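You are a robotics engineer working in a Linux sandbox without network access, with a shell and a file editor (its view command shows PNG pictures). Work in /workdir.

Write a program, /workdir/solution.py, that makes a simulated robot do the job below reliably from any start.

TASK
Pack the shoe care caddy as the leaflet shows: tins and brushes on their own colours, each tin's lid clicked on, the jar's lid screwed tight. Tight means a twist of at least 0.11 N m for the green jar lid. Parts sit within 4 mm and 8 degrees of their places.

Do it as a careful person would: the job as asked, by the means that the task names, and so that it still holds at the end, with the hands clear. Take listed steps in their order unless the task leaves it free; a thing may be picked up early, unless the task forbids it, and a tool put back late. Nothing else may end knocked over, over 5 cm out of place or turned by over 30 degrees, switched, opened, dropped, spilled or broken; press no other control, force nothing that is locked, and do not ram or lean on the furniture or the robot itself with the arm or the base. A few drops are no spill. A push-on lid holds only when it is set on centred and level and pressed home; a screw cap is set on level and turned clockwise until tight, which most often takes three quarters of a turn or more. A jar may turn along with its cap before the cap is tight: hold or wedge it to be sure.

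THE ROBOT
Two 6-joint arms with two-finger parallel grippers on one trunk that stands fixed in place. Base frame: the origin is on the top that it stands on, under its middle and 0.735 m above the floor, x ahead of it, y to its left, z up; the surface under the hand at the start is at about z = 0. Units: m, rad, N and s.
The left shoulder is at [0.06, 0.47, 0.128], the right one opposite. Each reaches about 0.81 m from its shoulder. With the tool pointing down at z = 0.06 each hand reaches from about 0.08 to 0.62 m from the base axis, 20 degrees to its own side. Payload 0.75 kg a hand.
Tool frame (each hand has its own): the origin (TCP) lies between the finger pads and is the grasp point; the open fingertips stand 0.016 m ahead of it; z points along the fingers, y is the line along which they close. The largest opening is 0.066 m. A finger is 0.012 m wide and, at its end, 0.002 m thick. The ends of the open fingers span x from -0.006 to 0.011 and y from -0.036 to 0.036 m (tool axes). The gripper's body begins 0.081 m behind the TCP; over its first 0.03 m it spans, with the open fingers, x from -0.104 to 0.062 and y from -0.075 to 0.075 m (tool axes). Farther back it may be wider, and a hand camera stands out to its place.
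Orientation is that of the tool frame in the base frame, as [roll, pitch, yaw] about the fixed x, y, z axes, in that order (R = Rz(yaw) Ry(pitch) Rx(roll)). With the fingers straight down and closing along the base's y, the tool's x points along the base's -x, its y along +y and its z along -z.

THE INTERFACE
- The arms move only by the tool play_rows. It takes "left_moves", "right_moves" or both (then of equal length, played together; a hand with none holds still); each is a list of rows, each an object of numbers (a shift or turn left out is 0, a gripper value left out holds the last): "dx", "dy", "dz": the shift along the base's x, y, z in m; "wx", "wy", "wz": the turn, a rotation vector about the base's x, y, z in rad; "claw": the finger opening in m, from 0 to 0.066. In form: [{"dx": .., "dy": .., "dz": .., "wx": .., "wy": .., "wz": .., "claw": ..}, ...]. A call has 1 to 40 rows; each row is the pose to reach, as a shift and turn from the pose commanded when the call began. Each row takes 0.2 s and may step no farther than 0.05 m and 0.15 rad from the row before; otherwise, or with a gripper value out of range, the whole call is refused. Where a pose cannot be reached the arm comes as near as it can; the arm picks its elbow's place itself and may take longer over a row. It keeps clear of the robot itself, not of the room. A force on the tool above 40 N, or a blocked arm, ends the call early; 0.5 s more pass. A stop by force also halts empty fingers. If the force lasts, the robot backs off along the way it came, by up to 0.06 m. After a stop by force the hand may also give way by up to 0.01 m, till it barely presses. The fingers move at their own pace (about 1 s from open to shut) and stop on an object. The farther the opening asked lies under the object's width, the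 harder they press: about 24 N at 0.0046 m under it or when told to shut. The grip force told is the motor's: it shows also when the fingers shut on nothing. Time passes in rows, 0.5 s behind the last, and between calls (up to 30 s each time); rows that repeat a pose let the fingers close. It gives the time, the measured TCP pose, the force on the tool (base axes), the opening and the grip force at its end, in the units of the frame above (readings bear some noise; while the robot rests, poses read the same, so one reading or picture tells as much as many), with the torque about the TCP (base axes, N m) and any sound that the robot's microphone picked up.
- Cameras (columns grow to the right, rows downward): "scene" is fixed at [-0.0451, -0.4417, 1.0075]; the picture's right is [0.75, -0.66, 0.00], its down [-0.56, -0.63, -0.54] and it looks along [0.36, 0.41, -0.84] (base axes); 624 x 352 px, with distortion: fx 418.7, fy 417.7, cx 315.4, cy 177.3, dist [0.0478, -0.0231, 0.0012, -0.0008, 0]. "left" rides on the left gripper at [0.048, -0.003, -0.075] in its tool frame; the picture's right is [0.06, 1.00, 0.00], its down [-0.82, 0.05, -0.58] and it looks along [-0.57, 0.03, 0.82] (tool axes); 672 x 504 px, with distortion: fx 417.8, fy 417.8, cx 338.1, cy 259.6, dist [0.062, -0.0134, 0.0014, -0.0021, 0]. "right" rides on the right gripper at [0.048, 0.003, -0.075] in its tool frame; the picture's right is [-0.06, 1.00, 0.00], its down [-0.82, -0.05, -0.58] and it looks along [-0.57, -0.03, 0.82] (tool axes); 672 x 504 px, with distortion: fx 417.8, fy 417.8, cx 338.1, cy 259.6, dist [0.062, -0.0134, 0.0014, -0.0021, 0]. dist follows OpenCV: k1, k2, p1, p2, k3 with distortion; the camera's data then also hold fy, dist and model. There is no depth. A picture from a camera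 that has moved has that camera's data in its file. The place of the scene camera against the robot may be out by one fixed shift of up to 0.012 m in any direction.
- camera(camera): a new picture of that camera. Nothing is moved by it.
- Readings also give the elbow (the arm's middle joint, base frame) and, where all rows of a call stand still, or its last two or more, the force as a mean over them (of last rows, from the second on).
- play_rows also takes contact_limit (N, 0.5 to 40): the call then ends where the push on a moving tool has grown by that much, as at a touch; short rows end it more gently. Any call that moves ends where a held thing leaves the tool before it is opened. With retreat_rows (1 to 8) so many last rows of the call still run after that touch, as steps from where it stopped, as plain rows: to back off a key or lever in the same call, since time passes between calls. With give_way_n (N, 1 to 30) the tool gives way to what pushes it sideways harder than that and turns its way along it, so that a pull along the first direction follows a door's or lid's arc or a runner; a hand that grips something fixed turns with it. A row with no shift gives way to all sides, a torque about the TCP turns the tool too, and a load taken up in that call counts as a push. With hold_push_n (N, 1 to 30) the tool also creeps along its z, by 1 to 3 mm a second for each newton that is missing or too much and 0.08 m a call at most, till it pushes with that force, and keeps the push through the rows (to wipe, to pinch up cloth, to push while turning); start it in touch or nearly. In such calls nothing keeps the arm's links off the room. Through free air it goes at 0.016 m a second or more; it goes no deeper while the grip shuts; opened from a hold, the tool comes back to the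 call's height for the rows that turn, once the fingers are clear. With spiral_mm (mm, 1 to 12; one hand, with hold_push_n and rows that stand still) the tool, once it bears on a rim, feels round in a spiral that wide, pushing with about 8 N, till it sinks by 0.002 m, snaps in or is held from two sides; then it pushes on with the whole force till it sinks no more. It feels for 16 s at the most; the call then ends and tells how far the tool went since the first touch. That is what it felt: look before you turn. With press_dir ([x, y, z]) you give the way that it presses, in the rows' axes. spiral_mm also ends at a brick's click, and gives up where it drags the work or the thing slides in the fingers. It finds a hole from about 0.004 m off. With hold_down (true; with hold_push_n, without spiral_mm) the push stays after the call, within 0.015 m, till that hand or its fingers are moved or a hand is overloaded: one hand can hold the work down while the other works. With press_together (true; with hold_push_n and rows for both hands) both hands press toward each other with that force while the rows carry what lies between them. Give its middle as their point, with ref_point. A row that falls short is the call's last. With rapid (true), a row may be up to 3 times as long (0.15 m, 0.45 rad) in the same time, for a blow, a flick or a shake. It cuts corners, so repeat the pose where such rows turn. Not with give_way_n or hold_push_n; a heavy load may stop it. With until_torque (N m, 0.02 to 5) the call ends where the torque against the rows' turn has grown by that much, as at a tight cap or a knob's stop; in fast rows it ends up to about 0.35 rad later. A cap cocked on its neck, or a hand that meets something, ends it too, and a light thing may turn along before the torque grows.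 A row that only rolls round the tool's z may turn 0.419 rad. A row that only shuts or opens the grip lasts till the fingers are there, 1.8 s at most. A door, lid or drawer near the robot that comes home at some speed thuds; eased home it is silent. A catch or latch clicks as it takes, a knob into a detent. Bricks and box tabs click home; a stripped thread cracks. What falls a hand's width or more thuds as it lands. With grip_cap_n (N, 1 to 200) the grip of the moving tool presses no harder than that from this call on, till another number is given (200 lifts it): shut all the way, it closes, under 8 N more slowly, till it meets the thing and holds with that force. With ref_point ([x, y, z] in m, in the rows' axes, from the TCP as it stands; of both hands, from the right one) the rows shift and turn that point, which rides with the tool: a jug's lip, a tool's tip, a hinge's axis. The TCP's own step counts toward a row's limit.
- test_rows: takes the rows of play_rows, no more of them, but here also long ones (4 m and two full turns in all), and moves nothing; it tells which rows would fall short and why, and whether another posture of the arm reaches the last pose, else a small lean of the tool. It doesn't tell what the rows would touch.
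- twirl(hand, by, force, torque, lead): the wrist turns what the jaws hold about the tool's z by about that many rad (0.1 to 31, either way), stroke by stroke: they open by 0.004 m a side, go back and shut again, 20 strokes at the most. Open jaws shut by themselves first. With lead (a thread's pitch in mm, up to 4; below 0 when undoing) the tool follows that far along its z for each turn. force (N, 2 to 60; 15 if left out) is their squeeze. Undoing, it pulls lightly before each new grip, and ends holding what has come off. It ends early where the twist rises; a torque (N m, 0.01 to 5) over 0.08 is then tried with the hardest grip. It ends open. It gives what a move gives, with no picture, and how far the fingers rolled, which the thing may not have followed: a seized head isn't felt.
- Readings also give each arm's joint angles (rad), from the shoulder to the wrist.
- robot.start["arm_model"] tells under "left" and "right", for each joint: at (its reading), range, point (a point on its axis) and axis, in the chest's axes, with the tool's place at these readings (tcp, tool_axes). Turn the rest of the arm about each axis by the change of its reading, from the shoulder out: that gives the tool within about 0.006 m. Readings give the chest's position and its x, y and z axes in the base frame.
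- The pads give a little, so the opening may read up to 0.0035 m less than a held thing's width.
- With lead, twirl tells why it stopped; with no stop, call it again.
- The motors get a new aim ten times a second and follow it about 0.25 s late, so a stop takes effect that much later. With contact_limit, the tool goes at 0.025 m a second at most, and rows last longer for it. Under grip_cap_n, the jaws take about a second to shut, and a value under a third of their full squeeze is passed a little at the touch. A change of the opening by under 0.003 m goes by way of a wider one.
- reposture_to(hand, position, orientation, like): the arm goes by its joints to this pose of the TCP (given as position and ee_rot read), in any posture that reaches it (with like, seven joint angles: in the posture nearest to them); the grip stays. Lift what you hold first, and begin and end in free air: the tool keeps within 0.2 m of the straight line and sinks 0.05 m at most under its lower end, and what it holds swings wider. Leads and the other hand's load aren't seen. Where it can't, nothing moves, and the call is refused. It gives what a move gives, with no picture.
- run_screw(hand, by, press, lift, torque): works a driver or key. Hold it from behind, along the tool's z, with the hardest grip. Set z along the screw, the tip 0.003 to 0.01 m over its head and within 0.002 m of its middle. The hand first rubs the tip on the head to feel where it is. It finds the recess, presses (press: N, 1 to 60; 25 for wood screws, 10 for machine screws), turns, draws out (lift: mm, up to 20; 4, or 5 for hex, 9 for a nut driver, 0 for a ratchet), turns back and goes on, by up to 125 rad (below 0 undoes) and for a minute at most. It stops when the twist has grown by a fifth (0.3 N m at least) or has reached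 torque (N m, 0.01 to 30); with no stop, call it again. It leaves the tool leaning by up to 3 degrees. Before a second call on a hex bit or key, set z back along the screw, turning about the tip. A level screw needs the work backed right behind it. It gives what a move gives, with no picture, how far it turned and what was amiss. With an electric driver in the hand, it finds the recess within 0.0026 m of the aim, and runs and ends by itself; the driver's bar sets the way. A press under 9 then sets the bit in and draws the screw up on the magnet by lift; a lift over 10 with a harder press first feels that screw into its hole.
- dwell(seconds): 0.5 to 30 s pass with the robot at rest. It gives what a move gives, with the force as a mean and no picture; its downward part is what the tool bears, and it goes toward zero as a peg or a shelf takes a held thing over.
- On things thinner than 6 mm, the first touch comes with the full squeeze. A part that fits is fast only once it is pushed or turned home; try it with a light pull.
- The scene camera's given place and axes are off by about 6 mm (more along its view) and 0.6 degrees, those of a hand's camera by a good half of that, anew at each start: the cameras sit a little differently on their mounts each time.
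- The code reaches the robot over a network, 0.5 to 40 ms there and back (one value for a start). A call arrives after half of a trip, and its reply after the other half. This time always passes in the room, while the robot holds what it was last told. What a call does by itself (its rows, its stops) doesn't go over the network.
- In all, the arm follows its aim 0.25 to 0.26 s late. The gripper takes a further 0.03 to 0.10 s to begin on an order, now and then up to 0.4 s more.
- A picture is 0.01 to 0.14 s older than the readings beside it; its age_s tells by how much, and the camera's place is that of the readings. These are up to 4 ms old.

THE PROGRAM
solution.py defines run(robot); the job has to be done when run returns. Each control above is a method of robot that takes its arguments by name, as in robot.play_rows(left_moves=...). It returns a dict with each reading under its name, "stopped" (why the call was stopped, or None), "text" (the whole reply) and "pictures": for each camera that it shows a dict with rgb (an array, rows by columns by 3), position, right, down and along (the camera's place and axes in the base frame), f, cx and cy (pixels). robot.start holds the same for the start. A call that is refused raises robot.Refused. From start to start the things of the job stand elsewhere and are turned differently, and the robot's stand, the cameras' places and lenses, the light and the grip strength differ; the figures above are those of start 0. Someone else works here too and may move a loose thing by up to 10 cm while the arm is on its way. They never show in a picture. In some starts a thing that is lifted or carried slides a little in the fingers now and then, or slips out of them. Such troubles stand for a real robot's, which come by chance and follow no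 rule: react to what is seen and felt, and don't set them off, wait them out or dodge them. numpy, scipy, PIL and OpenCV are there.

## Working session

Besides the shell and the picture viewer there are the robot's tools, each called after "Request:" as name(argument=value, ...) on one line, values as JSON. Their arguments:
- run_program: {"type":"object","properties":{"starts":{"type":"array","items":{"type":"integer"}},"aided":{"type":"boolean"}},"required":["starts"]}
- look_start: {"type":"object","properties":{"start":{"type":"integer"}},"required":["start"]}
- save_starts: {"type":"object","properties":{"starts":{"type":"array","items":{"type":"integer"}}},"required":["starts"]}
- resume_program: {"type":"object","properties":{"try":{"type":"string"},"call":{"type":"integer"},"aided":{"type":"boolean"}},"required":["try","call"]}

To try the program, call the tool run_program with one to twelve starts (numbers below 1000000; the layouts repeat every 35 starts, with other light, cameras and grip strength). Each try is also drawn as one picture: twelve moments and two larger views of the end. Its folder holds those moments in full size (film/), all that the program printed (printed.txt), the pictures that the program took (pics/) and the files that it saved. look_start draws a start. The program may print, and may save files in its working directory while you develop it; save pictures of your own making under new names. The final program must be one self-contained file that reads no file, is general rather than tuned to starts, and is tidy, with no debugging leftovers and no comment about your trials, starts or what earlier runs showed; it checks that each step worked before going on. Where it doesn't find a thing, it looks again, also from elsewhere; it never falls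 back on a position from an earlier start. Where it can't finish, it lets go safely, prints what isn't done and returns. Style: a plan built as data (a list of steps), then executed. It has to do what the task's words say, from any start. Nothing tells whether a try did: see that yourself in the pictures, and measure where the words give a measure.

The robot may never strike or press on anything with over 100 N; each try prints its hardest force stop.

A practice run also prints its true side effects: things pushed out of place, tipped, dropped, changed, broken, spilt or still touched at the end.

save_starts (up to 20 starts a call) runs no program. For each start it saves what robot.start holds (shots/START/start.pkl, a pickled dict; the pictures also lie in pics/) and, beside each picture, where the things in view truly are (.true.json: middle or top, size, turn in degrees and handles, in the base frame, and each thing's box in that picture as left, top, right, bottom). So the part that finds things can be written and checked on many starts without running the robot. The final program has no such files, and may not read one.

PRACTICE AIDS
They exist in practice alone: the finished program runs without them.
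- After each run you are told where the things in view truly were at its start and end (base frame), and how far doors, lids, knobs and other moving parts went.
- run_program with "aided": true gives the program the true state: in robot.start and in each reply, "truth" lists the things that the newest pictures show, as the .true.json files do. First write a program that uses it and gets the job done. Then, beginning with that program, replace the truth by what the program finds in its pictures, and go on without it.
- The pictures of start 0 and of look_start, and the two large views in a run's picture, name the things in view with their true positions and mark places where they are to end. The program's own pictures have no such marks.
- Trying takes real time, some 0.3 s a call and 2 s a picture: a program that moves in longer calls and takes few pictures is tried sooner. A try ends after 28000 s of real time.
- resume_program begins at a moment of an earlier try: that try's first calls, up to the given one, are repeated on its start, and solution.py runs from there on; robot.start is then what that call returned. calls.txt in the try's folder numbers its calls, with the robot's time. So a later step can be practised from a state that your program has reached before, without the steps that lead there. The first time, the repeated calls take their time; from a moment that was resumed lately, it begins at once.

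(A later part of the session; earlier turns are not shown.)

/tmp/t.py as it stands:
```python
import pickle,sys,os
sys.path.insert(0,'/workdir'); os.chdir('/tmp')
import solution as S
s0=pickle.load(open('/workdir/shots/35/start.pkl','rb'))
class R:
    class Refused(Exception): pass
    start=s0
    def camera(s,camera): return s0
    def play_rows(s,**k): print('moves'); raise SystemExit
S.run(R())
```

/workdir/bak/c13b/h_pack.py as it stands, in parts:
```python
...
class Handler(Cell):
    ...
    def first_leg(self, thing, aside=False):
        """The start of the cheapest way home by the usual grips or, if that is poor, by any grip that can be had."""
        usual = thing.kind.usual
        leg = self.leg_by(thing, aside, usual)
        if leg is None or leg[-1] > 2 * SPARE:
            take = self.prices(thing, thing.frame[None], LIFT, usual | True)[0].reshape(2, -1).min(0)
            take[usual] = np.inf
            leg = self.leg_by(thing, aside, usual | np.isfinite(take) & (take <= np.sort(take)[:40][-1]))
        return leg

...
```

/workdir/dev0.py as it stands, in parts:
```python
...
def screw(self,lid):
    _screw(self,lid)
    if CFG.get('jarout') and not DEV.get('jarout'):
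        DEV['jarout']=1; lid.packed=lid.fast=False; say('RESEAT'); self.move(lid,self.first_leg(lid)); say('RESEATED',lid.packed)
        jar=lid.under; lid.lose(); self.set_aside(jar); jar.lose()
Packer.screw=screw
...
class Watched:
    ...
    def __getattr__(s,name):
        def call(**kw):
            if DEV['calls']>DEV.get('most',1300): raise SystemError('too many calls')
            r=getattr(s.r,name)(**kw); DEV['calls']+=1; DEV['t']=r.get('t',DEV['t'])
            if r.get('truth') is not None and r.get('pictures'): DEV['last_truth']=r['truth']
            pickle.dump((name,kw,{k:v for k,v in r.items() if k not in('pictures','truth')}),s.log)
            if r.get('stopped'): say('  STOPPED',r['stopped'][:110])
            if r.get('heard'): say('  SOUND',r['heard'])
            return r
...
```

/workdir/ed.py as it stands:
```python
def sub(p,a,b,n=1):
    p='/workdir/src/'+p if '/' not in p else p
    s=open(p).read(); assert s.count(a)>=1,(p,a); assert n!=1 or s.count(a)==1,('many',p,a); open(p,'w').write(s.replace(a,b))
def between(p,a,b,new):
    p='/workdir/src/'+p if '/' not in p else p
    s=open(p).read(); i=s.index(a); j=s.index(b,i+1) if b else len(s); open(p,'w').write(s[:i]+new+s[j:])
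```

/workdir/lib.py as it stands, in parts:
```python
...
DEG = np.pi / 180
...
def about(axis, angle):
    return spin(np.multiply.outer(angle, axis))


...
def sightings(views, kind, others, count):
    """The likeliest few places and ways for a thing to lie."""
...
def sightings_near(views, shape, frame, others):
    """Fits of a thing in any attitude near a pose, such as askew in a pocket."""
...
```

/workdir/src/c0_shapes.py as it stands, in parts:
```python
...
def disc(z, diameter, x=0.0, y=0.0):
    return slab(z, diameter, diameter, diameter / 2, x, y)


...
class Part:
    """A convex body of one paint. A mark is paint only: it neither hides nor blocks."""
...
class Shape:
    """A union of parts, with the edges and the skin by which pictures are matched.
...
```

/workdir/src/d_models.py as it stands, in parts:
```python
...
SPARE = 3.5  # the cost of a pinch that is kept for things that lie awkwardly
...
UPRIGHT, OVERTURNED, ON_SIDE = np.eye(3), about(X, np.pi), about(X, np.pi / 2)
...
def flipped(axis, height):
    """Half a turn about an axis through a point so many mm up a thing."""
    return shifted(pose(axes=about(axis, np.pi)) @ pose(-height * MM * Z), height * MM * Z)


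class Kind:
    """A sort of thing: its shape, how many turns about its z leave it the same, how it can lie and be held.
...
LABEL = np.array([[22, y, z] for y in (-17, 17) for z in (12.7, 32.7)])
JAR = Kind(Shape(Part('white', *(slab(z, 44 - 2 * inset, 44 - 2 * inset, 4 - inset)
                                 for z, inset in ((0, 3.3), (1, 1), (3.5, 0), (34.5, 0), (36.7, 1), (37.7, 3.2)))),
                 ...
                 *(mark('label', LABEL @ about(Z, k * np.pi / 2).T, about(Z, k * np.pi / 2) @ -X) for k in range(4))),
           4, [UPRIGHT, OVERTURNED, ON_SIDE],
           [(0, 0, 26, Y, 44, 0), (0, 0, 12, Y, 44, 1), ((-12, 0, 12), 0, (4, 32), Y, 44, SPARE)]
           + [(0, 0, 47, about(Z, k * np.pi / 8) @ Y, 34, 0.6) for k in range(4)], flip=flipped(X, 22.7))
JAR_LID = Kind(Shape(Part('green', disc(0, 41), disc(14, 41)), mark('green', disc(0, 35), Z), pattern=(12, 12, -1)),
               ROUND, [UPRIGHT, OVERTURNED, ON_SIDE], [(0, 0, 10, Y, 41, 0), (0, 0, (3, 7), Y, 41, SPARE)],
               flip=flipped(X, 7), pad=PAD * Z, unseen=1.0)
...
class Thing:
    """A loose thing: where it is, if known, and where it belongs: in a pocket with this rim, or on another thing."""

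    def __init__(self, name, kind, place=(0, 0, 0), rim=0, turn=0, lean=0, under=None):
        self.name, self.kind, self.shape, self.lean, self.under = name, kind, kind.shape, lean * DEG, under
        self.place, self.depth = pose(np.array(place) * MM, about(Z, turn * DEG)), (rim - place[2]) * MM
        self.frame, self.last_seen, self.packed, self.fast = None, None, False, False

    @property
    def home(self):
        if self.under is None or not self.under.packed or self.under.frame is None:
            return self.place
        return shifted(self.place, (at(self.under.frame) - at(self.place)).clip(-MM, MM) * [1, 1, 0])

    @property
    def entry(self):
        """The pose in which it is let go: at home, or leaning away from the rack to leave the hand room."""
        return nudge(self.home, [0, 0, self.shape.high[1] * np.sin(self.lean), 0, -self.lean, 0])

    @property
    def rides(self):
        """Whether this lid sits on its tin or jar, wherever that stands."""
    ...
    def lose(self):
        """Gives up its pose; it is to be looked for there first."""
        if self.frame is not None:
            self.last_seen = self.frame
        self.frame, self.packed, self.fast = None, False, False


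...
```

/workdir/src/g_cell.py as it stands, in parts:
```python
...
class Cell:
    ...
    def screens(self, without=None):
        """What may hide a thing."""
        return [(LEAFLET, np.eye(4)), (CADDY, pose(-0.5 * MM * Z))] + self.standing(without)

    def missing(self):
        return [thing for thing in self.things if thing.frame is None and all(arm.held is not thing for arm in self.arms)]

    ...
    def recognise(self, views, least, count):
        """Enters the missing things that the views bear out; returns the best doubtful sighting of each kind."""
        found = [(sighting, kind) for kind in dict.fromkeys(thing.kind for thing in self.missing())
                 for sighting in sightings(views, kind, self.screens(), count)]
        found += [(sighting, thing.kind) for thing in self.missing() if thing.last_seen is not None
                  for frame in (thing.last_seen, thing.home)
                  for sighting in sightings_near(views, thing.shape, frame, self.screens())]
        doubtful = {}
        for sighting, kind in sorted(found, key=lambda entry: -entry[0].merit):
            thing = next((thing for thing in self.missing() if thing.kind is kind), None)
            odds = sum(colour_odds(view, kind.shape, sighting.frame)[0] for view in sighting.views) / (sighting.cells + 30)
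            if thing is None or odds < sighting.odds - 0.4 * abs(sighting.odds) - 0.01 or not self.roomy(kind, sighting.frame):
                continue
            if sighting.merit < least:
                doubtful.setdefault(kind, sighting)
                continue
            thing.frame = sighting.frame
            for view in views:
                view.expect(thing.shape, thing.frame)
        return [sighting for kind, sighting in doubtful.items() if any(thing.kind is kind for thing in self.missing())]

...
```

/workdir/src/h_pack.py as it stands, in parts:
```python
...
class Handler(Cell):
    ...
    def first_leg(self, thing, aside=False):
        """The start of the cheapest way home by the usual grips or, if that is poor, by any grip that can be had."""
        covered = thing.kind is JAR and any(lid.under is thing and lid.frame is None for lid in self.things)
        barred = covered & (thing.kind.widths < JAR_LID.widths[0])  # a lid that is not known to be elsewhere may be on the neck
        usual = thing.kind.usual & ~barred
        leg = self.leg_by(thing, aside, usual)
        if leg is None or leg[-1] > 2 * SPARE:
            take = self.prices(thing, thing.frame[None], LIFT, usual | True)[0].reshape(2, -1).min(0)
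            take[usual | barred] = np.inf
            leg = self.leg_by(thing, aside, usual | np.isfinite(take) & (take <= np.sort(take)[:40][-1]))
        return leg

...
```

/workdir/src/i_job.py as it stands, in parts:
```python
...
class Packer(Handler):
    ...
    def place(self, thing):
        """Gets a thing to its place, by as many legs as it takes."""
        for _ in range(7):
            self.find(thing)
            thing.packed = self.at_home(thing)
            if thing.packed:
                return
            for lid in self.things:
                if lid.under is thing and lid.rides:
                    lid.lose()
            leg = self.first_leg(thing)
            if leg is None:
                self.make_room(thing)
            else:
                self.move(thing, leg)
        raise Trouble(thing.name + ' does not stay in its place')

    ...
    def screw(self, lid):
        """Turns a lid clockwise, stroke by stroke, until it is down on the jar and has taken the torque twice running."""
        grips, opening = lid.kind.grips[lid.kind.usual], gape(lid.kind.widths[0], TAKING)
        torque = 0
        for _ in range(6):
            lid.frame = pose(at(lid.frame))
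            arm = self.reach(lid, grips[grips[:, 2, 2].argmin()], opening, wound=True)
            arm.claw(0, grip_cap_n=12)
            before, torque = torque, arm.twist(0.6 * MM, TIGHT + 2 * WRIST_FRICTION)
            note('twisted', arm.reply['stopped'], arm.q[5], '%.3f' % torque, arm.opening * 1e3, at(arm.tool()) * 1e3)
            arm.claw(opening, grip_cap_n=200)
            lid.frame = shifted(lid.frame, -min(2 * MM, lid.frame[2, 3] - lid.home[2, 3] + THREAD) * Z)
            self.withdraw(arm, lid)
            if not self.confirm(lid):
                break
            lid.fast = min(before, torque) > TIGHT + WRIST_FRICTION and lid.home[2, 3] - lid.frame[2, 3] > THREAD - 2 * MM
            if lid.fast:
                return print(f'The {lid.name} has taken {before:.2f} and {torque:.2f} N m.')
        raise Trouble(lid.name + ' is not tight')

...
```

```bash
cd /workdir && cat src/e_vision.py | sed -n 1,200p
```

```text
# ---------------------------------------------------------------- pictures

SWELL = 0.5


def spread(shift, turn):
    """Covariance of a pose that is in doubt by these amounts."""
    return np.diag(np.r_[np.broadcast_to(shift, 3), np.broadcast_to(turn, 3)] ** 2.0)


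def picture_pose(picture):
    axes = np.array([picture['right'], picture['down'], picture['along']]).T
    return pose(picture['position'], spin(unspin(axes)))


class View:
    """A picture without lens distortion, the pose of its camera and the pixels that the hand leaves free."""

    def __init__(self, picture, eye):
        self.focus = np.array([picture['f'], picture.get('fy', picture['f'])])
        self.centre = np.array([picture['cx'], picture['cy']])
        self.size = np.array(picture['rgb'].shape[1::-1])
        lens = np.vstack([np.c_[np.diag(self.focus), self.centre], Z])
        maps = cv2.initUndistortRectifyMap(lens, np.array(picture.get('dist', [0] * 5), float), None, lens,
                                           tuple(self.size), cv2.CV_32FC1)
        self.rgb = cv2.remap(picture['rgb'], *maps, cv2.INTER_CUBIC, borderMode=cv2.BORDER_REPLICATE)
        self.free = np.all([(part > 3) & (part < end - 4) for part, end in zip(maps, self.size)], 0)
        self.eye = eye

    def silhouette(self, points):
        return cv2.convexHull(np.rint(np.clip(self.project(points)[0], -9000, 9000)).astype(np.int32))

    def block(self, bodies):
        """Takes convex bodies, given by their corners, out of the free pixels."""
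        mask = np.zeros(self.free.shape, np.uint8)
        for corners in bodies:
            cv2.fillConvexPoly(mask, self.silhouette(corners), 1)
        self.free &= cv2.dilate(mask, np.ones((15, 15), np.uint8)) == 0

    def first_gain(self):
        """The factors that make the lighter pixels look like the table."""
        pixels = self.rgb[self.free][::7].astype(float)
        low, high = np.percentile(pixels.sum(1), [82, 95])
        return 0.96 * np.array(PAINTS['table'][0]) / np.median(pixels[(pixels.sum(1) >= low) & (pixels.sum(1) <= high)], 0)

    def read_colours(self, gain):
        """Sorts the pixels, four at a time, by colour; until told better, bare table is expected everywhere."""
        self.colours = cv2.resize(self.rgb, None, fx=0.5, fy=0.5, interpolation=cv2.INTER_AREA)
        self.cells, self.usable = colour_cells(self.colours * np.float32(gain)), self.free[::2, ::2]
        self.ground = LOG_GROUNDS[0][self.cells]
        self.depth = np.full(self.cells.shape, np.inf, np.float32)

    def layer(self, shape, frame):
        """The paint and the depth that a shape would show in each colour cell."""
        paints, depths = np.zeros(self.cells.shape, int), np.full(self.cells.shape, np.inf, np.float32)
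        for part in shape.parts:
            pixels, depth = self.project(carry(frame, part.corners))
            low, high = (pixels.min(0), pixels.max(0) + 2) if depth.min() > 5 * MM else (0 * self.size, self.size)
            (left, top), (right, bottom) = (np.clip([low, high], 0, self.size) / 2).astype(int)
            if depth.max() < 0.02 or left == right or top == bottom:
                continue
            box, normals = np.s_[top:bottom, left:right], part.planes[:, :3] @ axes_of(frame).T
            heights = part.planes[:, 3] + normals @ (at(self.eye) - at(frame))
            rays = self.rays(2 * np.mgrid[left:right, top:bottom].T + 0.5).reshape(-1, 3)
            rates = np.float32(normals / -heights[:, None]) @ np.float32(rays.T)
            enter, leave = rates[heights > 0].min(0, initial=1e3), rates[heights < 0].max(0, initial=1e-3)
            hits = np.where(enter > leave, 1 / np.maximum(enter, 1e-3), np.inf).reshape(bottom - top, -1)
            paints[box][hits < depths[box]] = part.paint
            depths[box] = np.minimum(depths[box], hits)
        return paints, depths

    def expect(self, shape, frame):
        """Enters a shape into what the picture is expected to show."""
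        paints, depths = self.layer(shape, frame)
        front = depths < self.depth
        self.depth[front], self.ground[front] = depths[front], LOG_GROUNDS[paints[front], self.cells[front]]
        return paints, front

    def furnish(self, bodies, searching):
        """Enters the furniture. In a search, the table may also have any colour that is common on it, as from a sheen."""
        table = np.zeros(self.cells.shape, bool)
        for shape, frame in bodies:
            table[self.expect(shape, frame)[1]] = shape is TABLE
        if searching:
            common = colour_chances(self.cells[table & self.usable], self.usable.sum())
            self.ground[table] = np.log(np.exp(self.ground[table]) + 0.7 * common[self.cells[table]])

    def project(self, points):
        local = (points - at(self.eye)) @ axes_of(self.eye)
        return local[..., :2] / np.maximum(local[..., 2:], 5 * MM) * self.focus + self.centre, local[..., 2]

    def rays(self, pixels):
        flat = (pixels - self.centre) / self.focus
        return np.concatenate([flat, np.ones_like(flat[..., :1])], -1) @ axes_of(self.eye).T

    def shows(self, points):
        pixels, depth = self.project(points)
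        cells = np.clip(np.rint(pixels), 0, self.size - 1).astype(int)
        inside = ((pixels > 3) & (pixels < self.size - 4)).all(-1) & (depth > 0.02)
        return inside & self.free[cells[..., 1], cells[..., 0]]

    def contour(self, shape, frame, others=()):
        """Visible edge points of a shape: places, pixels, normals in the picture, pixel lengths, signs of outward."""
        rows = shape.outline(carry(inverse(frame), at(self.eye)[None])[0])
        points = carry(frame, rows[:, :3])
        keep = self.shows(points)
        for other, place in others:
            back = inverse(place)
            keep[keep] = ~other.hides(carry(back, points[keep]), carry(back, at(self.eye)[None])[0], 0.3 * MM)
        points, rows = points[keep], rows[keep]
        pixels = self.project(points)[0]
        step, out = (self.project(points + way @ axes_of(frame).T * 1e-4)[0] - pixels
                     for way in (rows[:, 3:6], rows[:, 6:9] + rows[:, 9:12]))
        normals = unit(step[:, ::-1] * [1, -1])
        return points, pixels, normals, size(step) * rows[:, 12] / 1e-4, rows[:, 13] * np.sign((normals * out).sum(1))

    def nearest_edges(self, pixels, normals, reach):
        """How far along its normal each pixel finds an edge; nan where there is none."""
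        steps = np.arange(-reach - 1.5, reach + 1.6, 0.5)
        spots = (pixels[:, None] + normals[:, None] * steps[:, None]).astype(np.float32)
        profile = sum(cv2.remap(self.rgb, spots + side * np.float32(normals[:, None, ::-1] * [1, -1]), None,
                                cv2.INTER_LINEAR).astype(np.float32) for side in (-1, 0, 1)) / 3
        profile = cv2.GaussianBlur(profile, (7, 1), 1.2)
        slope, steps = size(profile[:, 4:] - profile[:, :-4]) / 2, steps[3:-3]
        before, here, after = slope[:, :-2], slope[:, 1:-1], slope[:, 2:]
        peaks = (here > before) & (here >= after) & (here > 3)
        merit = peaks * np.minimum(here, 14) * np.exp(-1.6 * (steps / reach) ** 2)
        pick = np.arange(len(pixels)), merit.argmax(1)
        fine = 0.25 * (before - after)[pick] / np.minimum((before - 2 * here + after)[pick], -1e-6)
        return np.where(merit[pick] > 0, steps[pick[1]] + fine, np.nan)

    def slopes(self, points, normals, pivot):
        """How many pixels edge points move along their normals under a twist about the pivot."""
        local = (points - at(self.eye)) @ axes_of(self.eye)
        flat = normals * self.focus / local[:, 2:]
        push = np.c_[flat, -(flat * local[:, :2]).sum(1) / local[:, 2]] @ axes_of(self.eye).T
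        return np.c_[push, np.cross(points - pivot, push)]


def turned(frame, twist, pivot):
    return shifted(pose(axes=spin(twist[..., 3:])) @ shifted(frame, -pivot), pivot + twist[..., :3])


def fit_edges(views, shape, frame, doubt, others=(), pivot=None, reaches=(5, 3, 2, 2)):
    """Moves a shape until its edges lie on those of the pictures, as far as doubt allows.

    Light on its rims may make a thing look a little fatter or slimmer; that is fitted as a seventh unknown.
    Returns the pose, what the pictures alone know of it (an information matrix), the share of edges found and their length.
    """
    pivot = carry(frame, shape.middle[None])[0] if pivot is None else pivot
    prior, total, known = block_diag(np.linalg.inv(doubt), SWELL ** -2), np.zeros(7), np.zeros((7, 7))
    share = length = 0.0
    for reach in reaches:
        rows = []
        for view in views:
            points, pixels, normals, lengths, outward = view.contour(shape, turned(frame, total[:6], pivot), others)
            if len(points) > 7:
                rows.append(np.c_[view.nearest_edges(pixels, normals, reach) - total[6] * outward, lengths,
                                  view.slopes(points, normals, pivot + total[:3]), outward])
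        if not rows:
            break
        rows, step = np.vstack(rows), np.zeros(7)
        found, gaps, lengths, slopes = np.isfinite(rows[:, 0]), np.nan_to_num(rows[:, 0]), rows[:, 1], rows[:, 2:]
        for scale in reach * np.array([0.6, 0.3, 0.2]):
            weights = found * np.minimum(lengths / 8, 1) / (scale ** 2 + (gaps - slopes @ step) ** 2)
            known = slopes.T @ (slopes * weights[:, None]) / 3
            step = np.linalg.solve(known + prior, slopes.T @ (weights * gaps) / 3 - prior @ total)
        total = total + step
        length = lengths @ (found & (np.abs(gaps - slopes @ step) < 1))
        share = length / lengths.sum()
    return turned(frame, total[:6], pivot), known[:6, :6], share, length


# ---------------------------------------------------------------- colours

CELLS = (14, 32, 32)


def colour_cells(rgb):
    """Index of each colour in a table over lightness and two hues."""
    logs = np.log(np.minimum(rgb, 260) + np.float32(12))
    hues = np.arcsinh((logs[..., ::2] - logs[..., 1:2]) / 0.15) * 5.5 + 16
    light = np.clip((logs.mean(-1) - 2.9) * 5, 0, 13).astype(np.int32)
    hues = np.clip(hues, 0, 31).astype(np.int32)
    return (light * 32 + hues[..., 0]) * 32 + hues[..., 1]


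def colour_chances(cells, total):
    counts = np.bincount(cells.ravel(), minlength=np.prod(CELLS)).reshape(CELLS)
    return gaussian_filter(counts / total, 0.6, mode='nearest').ravel().astype(np.float32)


def paint_chances(colour, light, shade, gloss, tint, count=40000):
    """How a paint may look, in light and shadow and with white glints on it."""
    dice = np.random.default_rng(0)
    dim = dice.normal(0, light, (count, 1)) - shade * dice.exponential(1, (count, 1)) ** 1.5
    lit = (colour * np.exp(dim + dice.normal(0, tint, (count, 3)))) ** 2.2
    glint = gloss * dice.exponential(1, (count, 1)) ** 3 * np.array(GLINT) ** 2.2
    return colour_chances(colour_cells(np.abs((lit + glint) ** (1 / 2.2) + dice.normal(0, 1.5, (count, 3)))), count)
```

```bash
cd /workdir && grep -n "is JAR\b\|\.kind\b" src/g_cell.py src/i_job.py | head -30 && cat > e1.py <<'EOF'
from ed import *
sub('h_pack.py', """        covered = thing.kind is JAR and any(lid.under is thing and lid.frame is None for lid in self.things)
        barred = covered & (thing.kind.widths < JAR_LID.widths[0])  # a lid that is not known to be elsewhere may be on the neck
        usual = thing.kind.usual & ~barred
""", """        usual = thing.kind.usual
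""")
sub('h_pack.py', "take[usual | barred] = np.inf", "take[usual] = np.inf")
sub('d_models.py', """JAR = Kind(Shape(Part('white', *(slab""", """JAR_SIDES = [(0, 0, 26, Y, 44, 0), (0, 0, 12, Y, 44, 1), ((-12, 0, 12), 0, (4, 32), Y, 44, SPARE)]
JAR = Kind(Shape(Part('white', *(slab""")
sub('d_models.py', """           4, [UPRIGHT, OVERTURNED, ON_SIDE],
           [(0, 0, 26, Y, 44, 0), (0, 0, 12, Y, 44, 1), ((-12, 0, 12), 0, (4, 32), Y, 44, SPARE)]
           + [(0, 0, 47, about(Z, k * np.pi / 8) @ Y, 34, 0.6) for k in range(4)], flip=flipped(X, 22.7))
""", """           4, [UPRIGHT, OVERTURNED, ON_SIDE],
           JAR_SIDES + [(0, 0, 47, about(Z, k * np.pi / 8) @ Y, 34, 0.6) for k in range(4)], flip=flipped(X, 22.7))
CLOSED_JAR = Kind(Shape(*JAR.shape.parts, Part('green', disc(38, 41), disc(52, 41))), 4, JAR.rests, JAR_SIDES)
""")
sub('d_models.py', """    \"\"\"A loose thing: where it is, if known, and where it belongs: in a pocket with this rim, or on another thing.\"\"\"
""", """    \"\"\"A loose thing: where it is, if known, and where it belongs: in a pocket with this rim, or on another thing.

    Its guises are the kinds as which it may be found: its own and, once that may be so, with its lid on.
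    \"\"\"
""")
sub('d_models.py', "self.name, self.kind, self.shape, self.lean, self.under = name, kind, kind.shape, lean * DEG, under", "self.name, self.kind, self.guises, self.lean, self.under = name, kind, [kind], lean * DEG, under")
sub('d_models.py', """    @property
    def home(self):""", """    @property
    def shape(self):
        return self.kind.shape

    @property
    def home(self):""")
between('g_cell.py', "        found = [(sighting, kind) for kind in dict.fromkeys(thing.kind", "        doubtful = {}", """        found = [(sighting, kind) for kind in dict.fromkeys(kind for thing in self.missing() for kind in thing.guises)
                 for sighting in sightings(views, kind, self.screens(), count)]
        found += [(sighting, kind) for thing in self.missing() if thing.last_seen is not None
                  for kind, frame in product(thing.guises, (thing.last_seen, thing.home))
                  for sighting in sightings_near(views, kind.shape, frame, self.screens())]
""")
sub('g_cell.py', "thing = next((thing for thing in self.missing() if thing.kind is kind), None)", "thing = next((thing for thing in self.missing() if kind in thing.guises), None)")
sub('g_cell.py', "            thing.frame = sighting.frame\n", "            thing.kind, thing.frame = kind, sighting.frame\n")
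sub('g_cell.py', "if any(thing.kind is kind for thing in self.missing())]", "if any(kind in thing.guises for thing in self.missing())]")
sub('i_job.py', """            if thing.packed:
                return
            for lid in self.things:
                if lid.under is thing and lid.rides:
                    lid.lose()
""", """            if thing.packed:
                thing.kind = thing.guises[0]
                return
            for lid in self.things:
                if lid.under is thing and lid.rides:
                    lid.lose()
                    thing.kind = thing.guises[-1]
""")
sub('i_job.py', "        torque = 0\n", "        torque, lid.under.guises = 0, [JAR, CLOSED_JAR]\n")
EOF
python3 e1.py && sed -i "s/jar=lid.under; lid.lose(); self.set_aside(jar); jar.lose()/jar=lid.under; lid.lose(); jar.kind=CLOSED_JAR; self.set_aside(jar); jar.lose(); jar.kind=JAR/; s/DEV.get('most',1300)/CFG.get('most',1500)/" dev0.py && echo "dict(only=('jar','jar lid'), jarout=1, most=330)" > dev.cfg && ./build.sh dev0.py && OMP_NUM_THREADS=1 python3 /tmp/t.py | tail -3; cat src/c0_shapes.py | sed -n 40,129p
```

```text
src/g_cell.py:260:        found = [(sighting, kind) for kind in dict.fromkeys(thing.kind for thing in self.missing())
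src/g_cell.py:262:        found += [(sighting, thing.kind) for thing in self.missing() if thing.last_seen is not None
src/g_cell.py:267:            thing = next((thing for thing in self.missing() if thing.kind is kind), None)
src/g_cell.py:277:        return [sighting for kind, sighting in doubtful.items() if any(thing.kind is kind for thing in self.missing())]
src/i_job.py:21:        thing.frame = squared(thing.kind, thing.frame)
src/i_job.py:22:        if thing.kind is HORN and (thing.frame[:3, 1] @ (Z - X)) * (thing.place[:3, 1] @ X) > 0:
src/i_job.py:30:        if stop is not None and (thing.kind.lows @ stop[2, :3]).max() < 0.95:
src/i_job.py:131:        grips, opening = lid.kind.grips[lid.kind.usual], gape(lid.kind.widths[0], TAKING)
src/i_job.py:166:        covered = [lid.under for lid in self.things if lid.packed or lid not in astray and lid.kind is not JAR_LID]
moves
    def hides(self, points, eye, margin):
        near = points @ self.planes[:, :3].T + self.planes[:, 3] - margin
        far = self.planes[:, :3] @ eye + self.planes[:, 3] - margin
        cross = near / np.where(np.abs(near - far) < 1e-12, 1e-12, near - far)
        enter, leave = np.where(near > 0, cross, 0).max(1), np.where(far > 0, cross, 1).min(1)
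        return (enter < leave) & ~((near > 0) & (far > 0)).any(1)

    def edges(self, spacing):
        rows, hull = [], self.hull
        for face, (ends, others) in enumerate(zip(hull.simplices, hull.neighbors)):
            for skip, other in enumerate(others):
                normals = hull.equations[[face, other], :3]
                if other > face and normals[0] @ normals[1] < 0.9999:
                    rows += edge_rows(*hull.points[np.delete(ends, skip)], normals, spacing)
        return np.array(rows)

    def skin(self, spacing):
        """Points spread evenly over the faces, and their normals."""
        corners = self.hull.points[self.hull.simplices]
        areas = np.cumsum(size(np.cross(corners[:, 1] - corners[:, 0], corners[:, 2] - corners[:, 0]))) / 2
        order = np.arange(int(areas[-1] / spacing ** 2) + 1) + 0.5
        faces = np.searchsorted(areas, order / len(order) * areas[-1])
        out, across = np.sqrt(order * 0.7549 % 1), order * 0.5698 % 1
        shares = np.stack([1 - out, out * across, out * (1 - across)], 1)
        return np.einsum('nk,nkd->nd', shares, corners[faces]), self.hull.equations[faces, :3]


def mark(paint, outline, inward=-Z):
    """A patch of paint with this outline, on a face that has the body on its inward side."""
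    return Part(paint, outline - 0.05 * inward, outline + 0.5 * inward, mark=True)


class Shape:
    """A union of parts, with the edges and the skin by which pictures are matched.

    If of its top and bottom one is patterned and the other plain, `pattern` gives the half sides of a patch on them (mm)
    and which is the patterned one (1 for the top, -1 for the bottom).
    """

    def __init__(self, *parts, spacing=3 * MM, pattern=None):
        self.parts, self.spacing, self.pattern = parts, spacing, pattern
        self.solids = [part for part in parts if not part.mark]
        self.corners = np.vstack([part.corners for part in self.solids])
        self.low, self.high = self.corners.min(0), self.corners.max(0)
        self.middle, self.reach = (self.low + self.high) / 2, size(self.high - self.low) / 2
        edges, skin = [], []
        for part in parts:
            rows, (points, normals) = part.edges(spacing), part.skin(1.5 * spacing)
            edges.append(rows[self.height(rows[:, :3]) > -0.1 * MM])
            bare = np.min([other.height(points + 0.02 * MM * normals) for other in parts], 0) > 0
            skin.append(np.c_[points, normals, np.full(len(points), part.paint)][bare])
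        self.edges, skin = np.vstack(edges), np.vstack(skin)
        self.skin, self.normals, self.paints = skin[:, :3], skin[:, 3:6], skin[:, 6].astype(int)

    def height(self, points):
        return np.min([part.height(points) for part in self.solids], 0)

    def hides(self, points, eye, margin=-0.15 * MM):
        """Which points this shape hides from the eye; all are given in its own frame."""
        rays, hidden = unit(points - eye), np.zeros(len(points), bool)
        close = size(np.cross(rays, self.middle - eye)) < self.reach + margin
        for part in self.solids if close.any() else ():
            hidden[close] |= part.hides(points[close], eye, margin)
        return hidden

    def outline(self, eye):
        """The contours and creases that the eye sees, as edge rows that end with 1 for a contour."""
        rows = self.edges
        first, second = (((eye - rows[:, :3]) * rows[:, i:i + 3]).sum(1) > 0 for i in (6, 9))
        sharp = (rows[:, 6:9] * rows[:, 9:12]).sum(1) < 0.5
        rows = np.c_[rows, first != second][(first != second) | (first & sharp)]
        return rows[~self.hides(rows[:, :3], eye)]


def shell(paint, thickness, rings):
    """A thin body whose edges curl toward y. Each ring gives its height, its half width and its curl."""
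    angles = np.radians([0, 25, 48, 70, 90, 110, 132, 155, 180, 205, 228, 250, 270, 290, 312, 335])
    grid = np.array([np.c_[half * np.cos(angles), thickness / 2 * (np.sin(angles) - 1) + curl * np.cos(angles) ** 2,
                           np.full(16, z)] for z, half, curl in rings])
    shape = Shape(*(Part(paint, *grid[ring:ring + 2, np.r_[side:side + 3, -side - 2:1 - side]])
                    for ring in range(len(rings) - 1) for side in (0, 2, 4, 6)))
    grid, after = grid * MM, np.roll(grid, -1, 1) * MM
    faces = np.vstack([[[-Z] * 16], unit(np.cross(after[1:] - grid[:-1], grid[1:] - after[:-1])), [[Z] * 16]])
    rows = []
    for ring, side in np.ndindex(grid.shape[:2]):
        rows += edge_rows(grid[ring, side], after[ring, side], faces[ring:ring + 2, side], shape.spacing)
        if ring:
            rows += edge_rows(*grid[ring - 1:ring + 1, side], faces[ring, [side - 1, side]], shape.spacing)
    shape.edges = np.array(rows)
    return shape
```

```bash
cd /workdir && cat dev.cfg && ls && wc -l src/*.py solution.py && cat build.sh final.sh
```

```text
dict(only=('jar','jar lid'), jarout=1, most=330)
__pycache__
an1.py
b1.py
bak
build.sh
bundle.py
c1.py
c2.py
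c3.py
c4.py
c5.py
c6.py
c7.py
c8.py
c9.py
cal1.txt
cal2.pkl
cal3.pkl
cam.py
camerr.py
crops.py
data.py
dev.cfg
dev.py
dev0.py
devlog.py
devx.py
dump.py
e1.py
ed.py
edges.py
errm.py
errm2.py
errm3.py
exp1.py
exp2.py
exp3.py
exp4.py
exp5.py
exp6.py
exp7.py
exp8.py
exp9.py
f1.py
f10.py
f11.py
f12.py
f13.py
f14.py
f2.py
f3.py
f4.py
f5.py
f6.py
f7.py
f8.py
f9.py
fake.py
final.sh
fitcal.py
fric.py
fric2.py
g1.py
g2.py
g3.py
g4.py
h1.py
h2.py
h3.py
hs.py
hs2.py
hs3.py
hs4.py
hs5.py
ins.py
j1.py
j2.py
j3.py
k1.py
k2.py
kin.py
lay.py
lf.py
lib.py
ls_v.py
nl.sh
notes.txt
nt.sh
p1.py
p2.py
p3.py
p4.py
p5.py
p6.py
p7.py
p8.py
p9.py
p9b.py
paintpix.pkl
paintpix2.pkl
par.sh
pics
pix.npy
pl.py
poses.pkl
pv.py
q1.py
q2.py
q3.py
q4.py
q5.py
r1.py
r2.py
r3.py
rp.py
rt.py
rt2.py
runs
s1.py
s2.py
sc.py
sc2.py
sh.py
shots
sm.sh
solution.py
src
st.sh
start0
stt.py
t1.py
t2.py
t3.py
t4.py
t5.py
t6.py
t7.py
t_brush.py
t_daub.py
t_horn.py
t_jar.py
tn.py
tools.py
truth_all.json
tune.py
v
views.pkl
vm.py
vw.py
    92 src/a_math.py
   270 src/b_arm.py
    32 src/c00_paints.py
   129 src/c0_shapes.py
   126 src/c1_room.py
   205 src/d_models.py
   280 src/e_vision.py
   216 src/f_find.py
   293 src/g_cell.py
   392 src/h_pack.py
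   259 src/i_job.py
  2415 solution.py
  4709 total
#!/bin/bash
# usage: build.sh [extra files]  -> lib.py (sources only) and solution.py (sources + extras)
cd /workdir
: > lib.py
for f in src/*.py; do cat $f >> lib.py; printf '\n\n' >> lib.py; done
if [ $# -gt 0 ]; then cat lib.py "$@" > solution.py; fi
#!/bin/bash
# builds the clean solution.py
cd /workdir && ./build.sh && grep -v "^ *note(" lib.py | python3 -c "
import sys; sys.stdout.write(sys.stdin.read().rstrip()+'\n')" > solution.py && python3 -c "
import ast,builtins,re
s=open('/workdir/solution.py').read(); t=ast.parse(s)
names=[n.id for n in ast.walk(t) if isinstance(n,ast.Name) and isinstance(n.ctx,ast.Load)]+[n.attr for n in ast.walk(t) if isinstance(n,ast.Attribute) and isinstance(n.ctx,ast.Load)]
defs=[n.name for n in ast.walk(t) if isinstance(n,(ast.FunctionDef,ast.ClassDef))]+[n.id for n in ast.walk(t) if isinstance(n,ast.Name) and isinstance(n.ctx,ast.Store)]+[n.attr for n in ast.walk(t) if isinstance(n,ast.Attribute) and isinstance(n.ctx,ast.Store)]+[a.arg for n in ast.walk(t) if isinstance(n,ast.arguments) for a in n.args+([n.vararg] if n.vararg else [])+([n.kwarg] if n.kwarg else [])]+[(a.asname or a.name) for n in ast.walk(t) if isinstance(n,(ast.Import,ast.ImportFrom)) for a in n.names]+[n.name for n in ast.walk(t) if isinstance(n,ast.ExceptHandler) and n.name]
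print('unused',sorted(set(defs)-set(names)))
print('undefined',sorted({n.id for n in ast.walk(t) if isinstance(n,ast.Name)}-set(defs)-set(dir(builtins))))
print('lines',s.count('\n'),'longest',max(map(len,s.split('\n'))),'note' in s, 'open(' in s)
"
```

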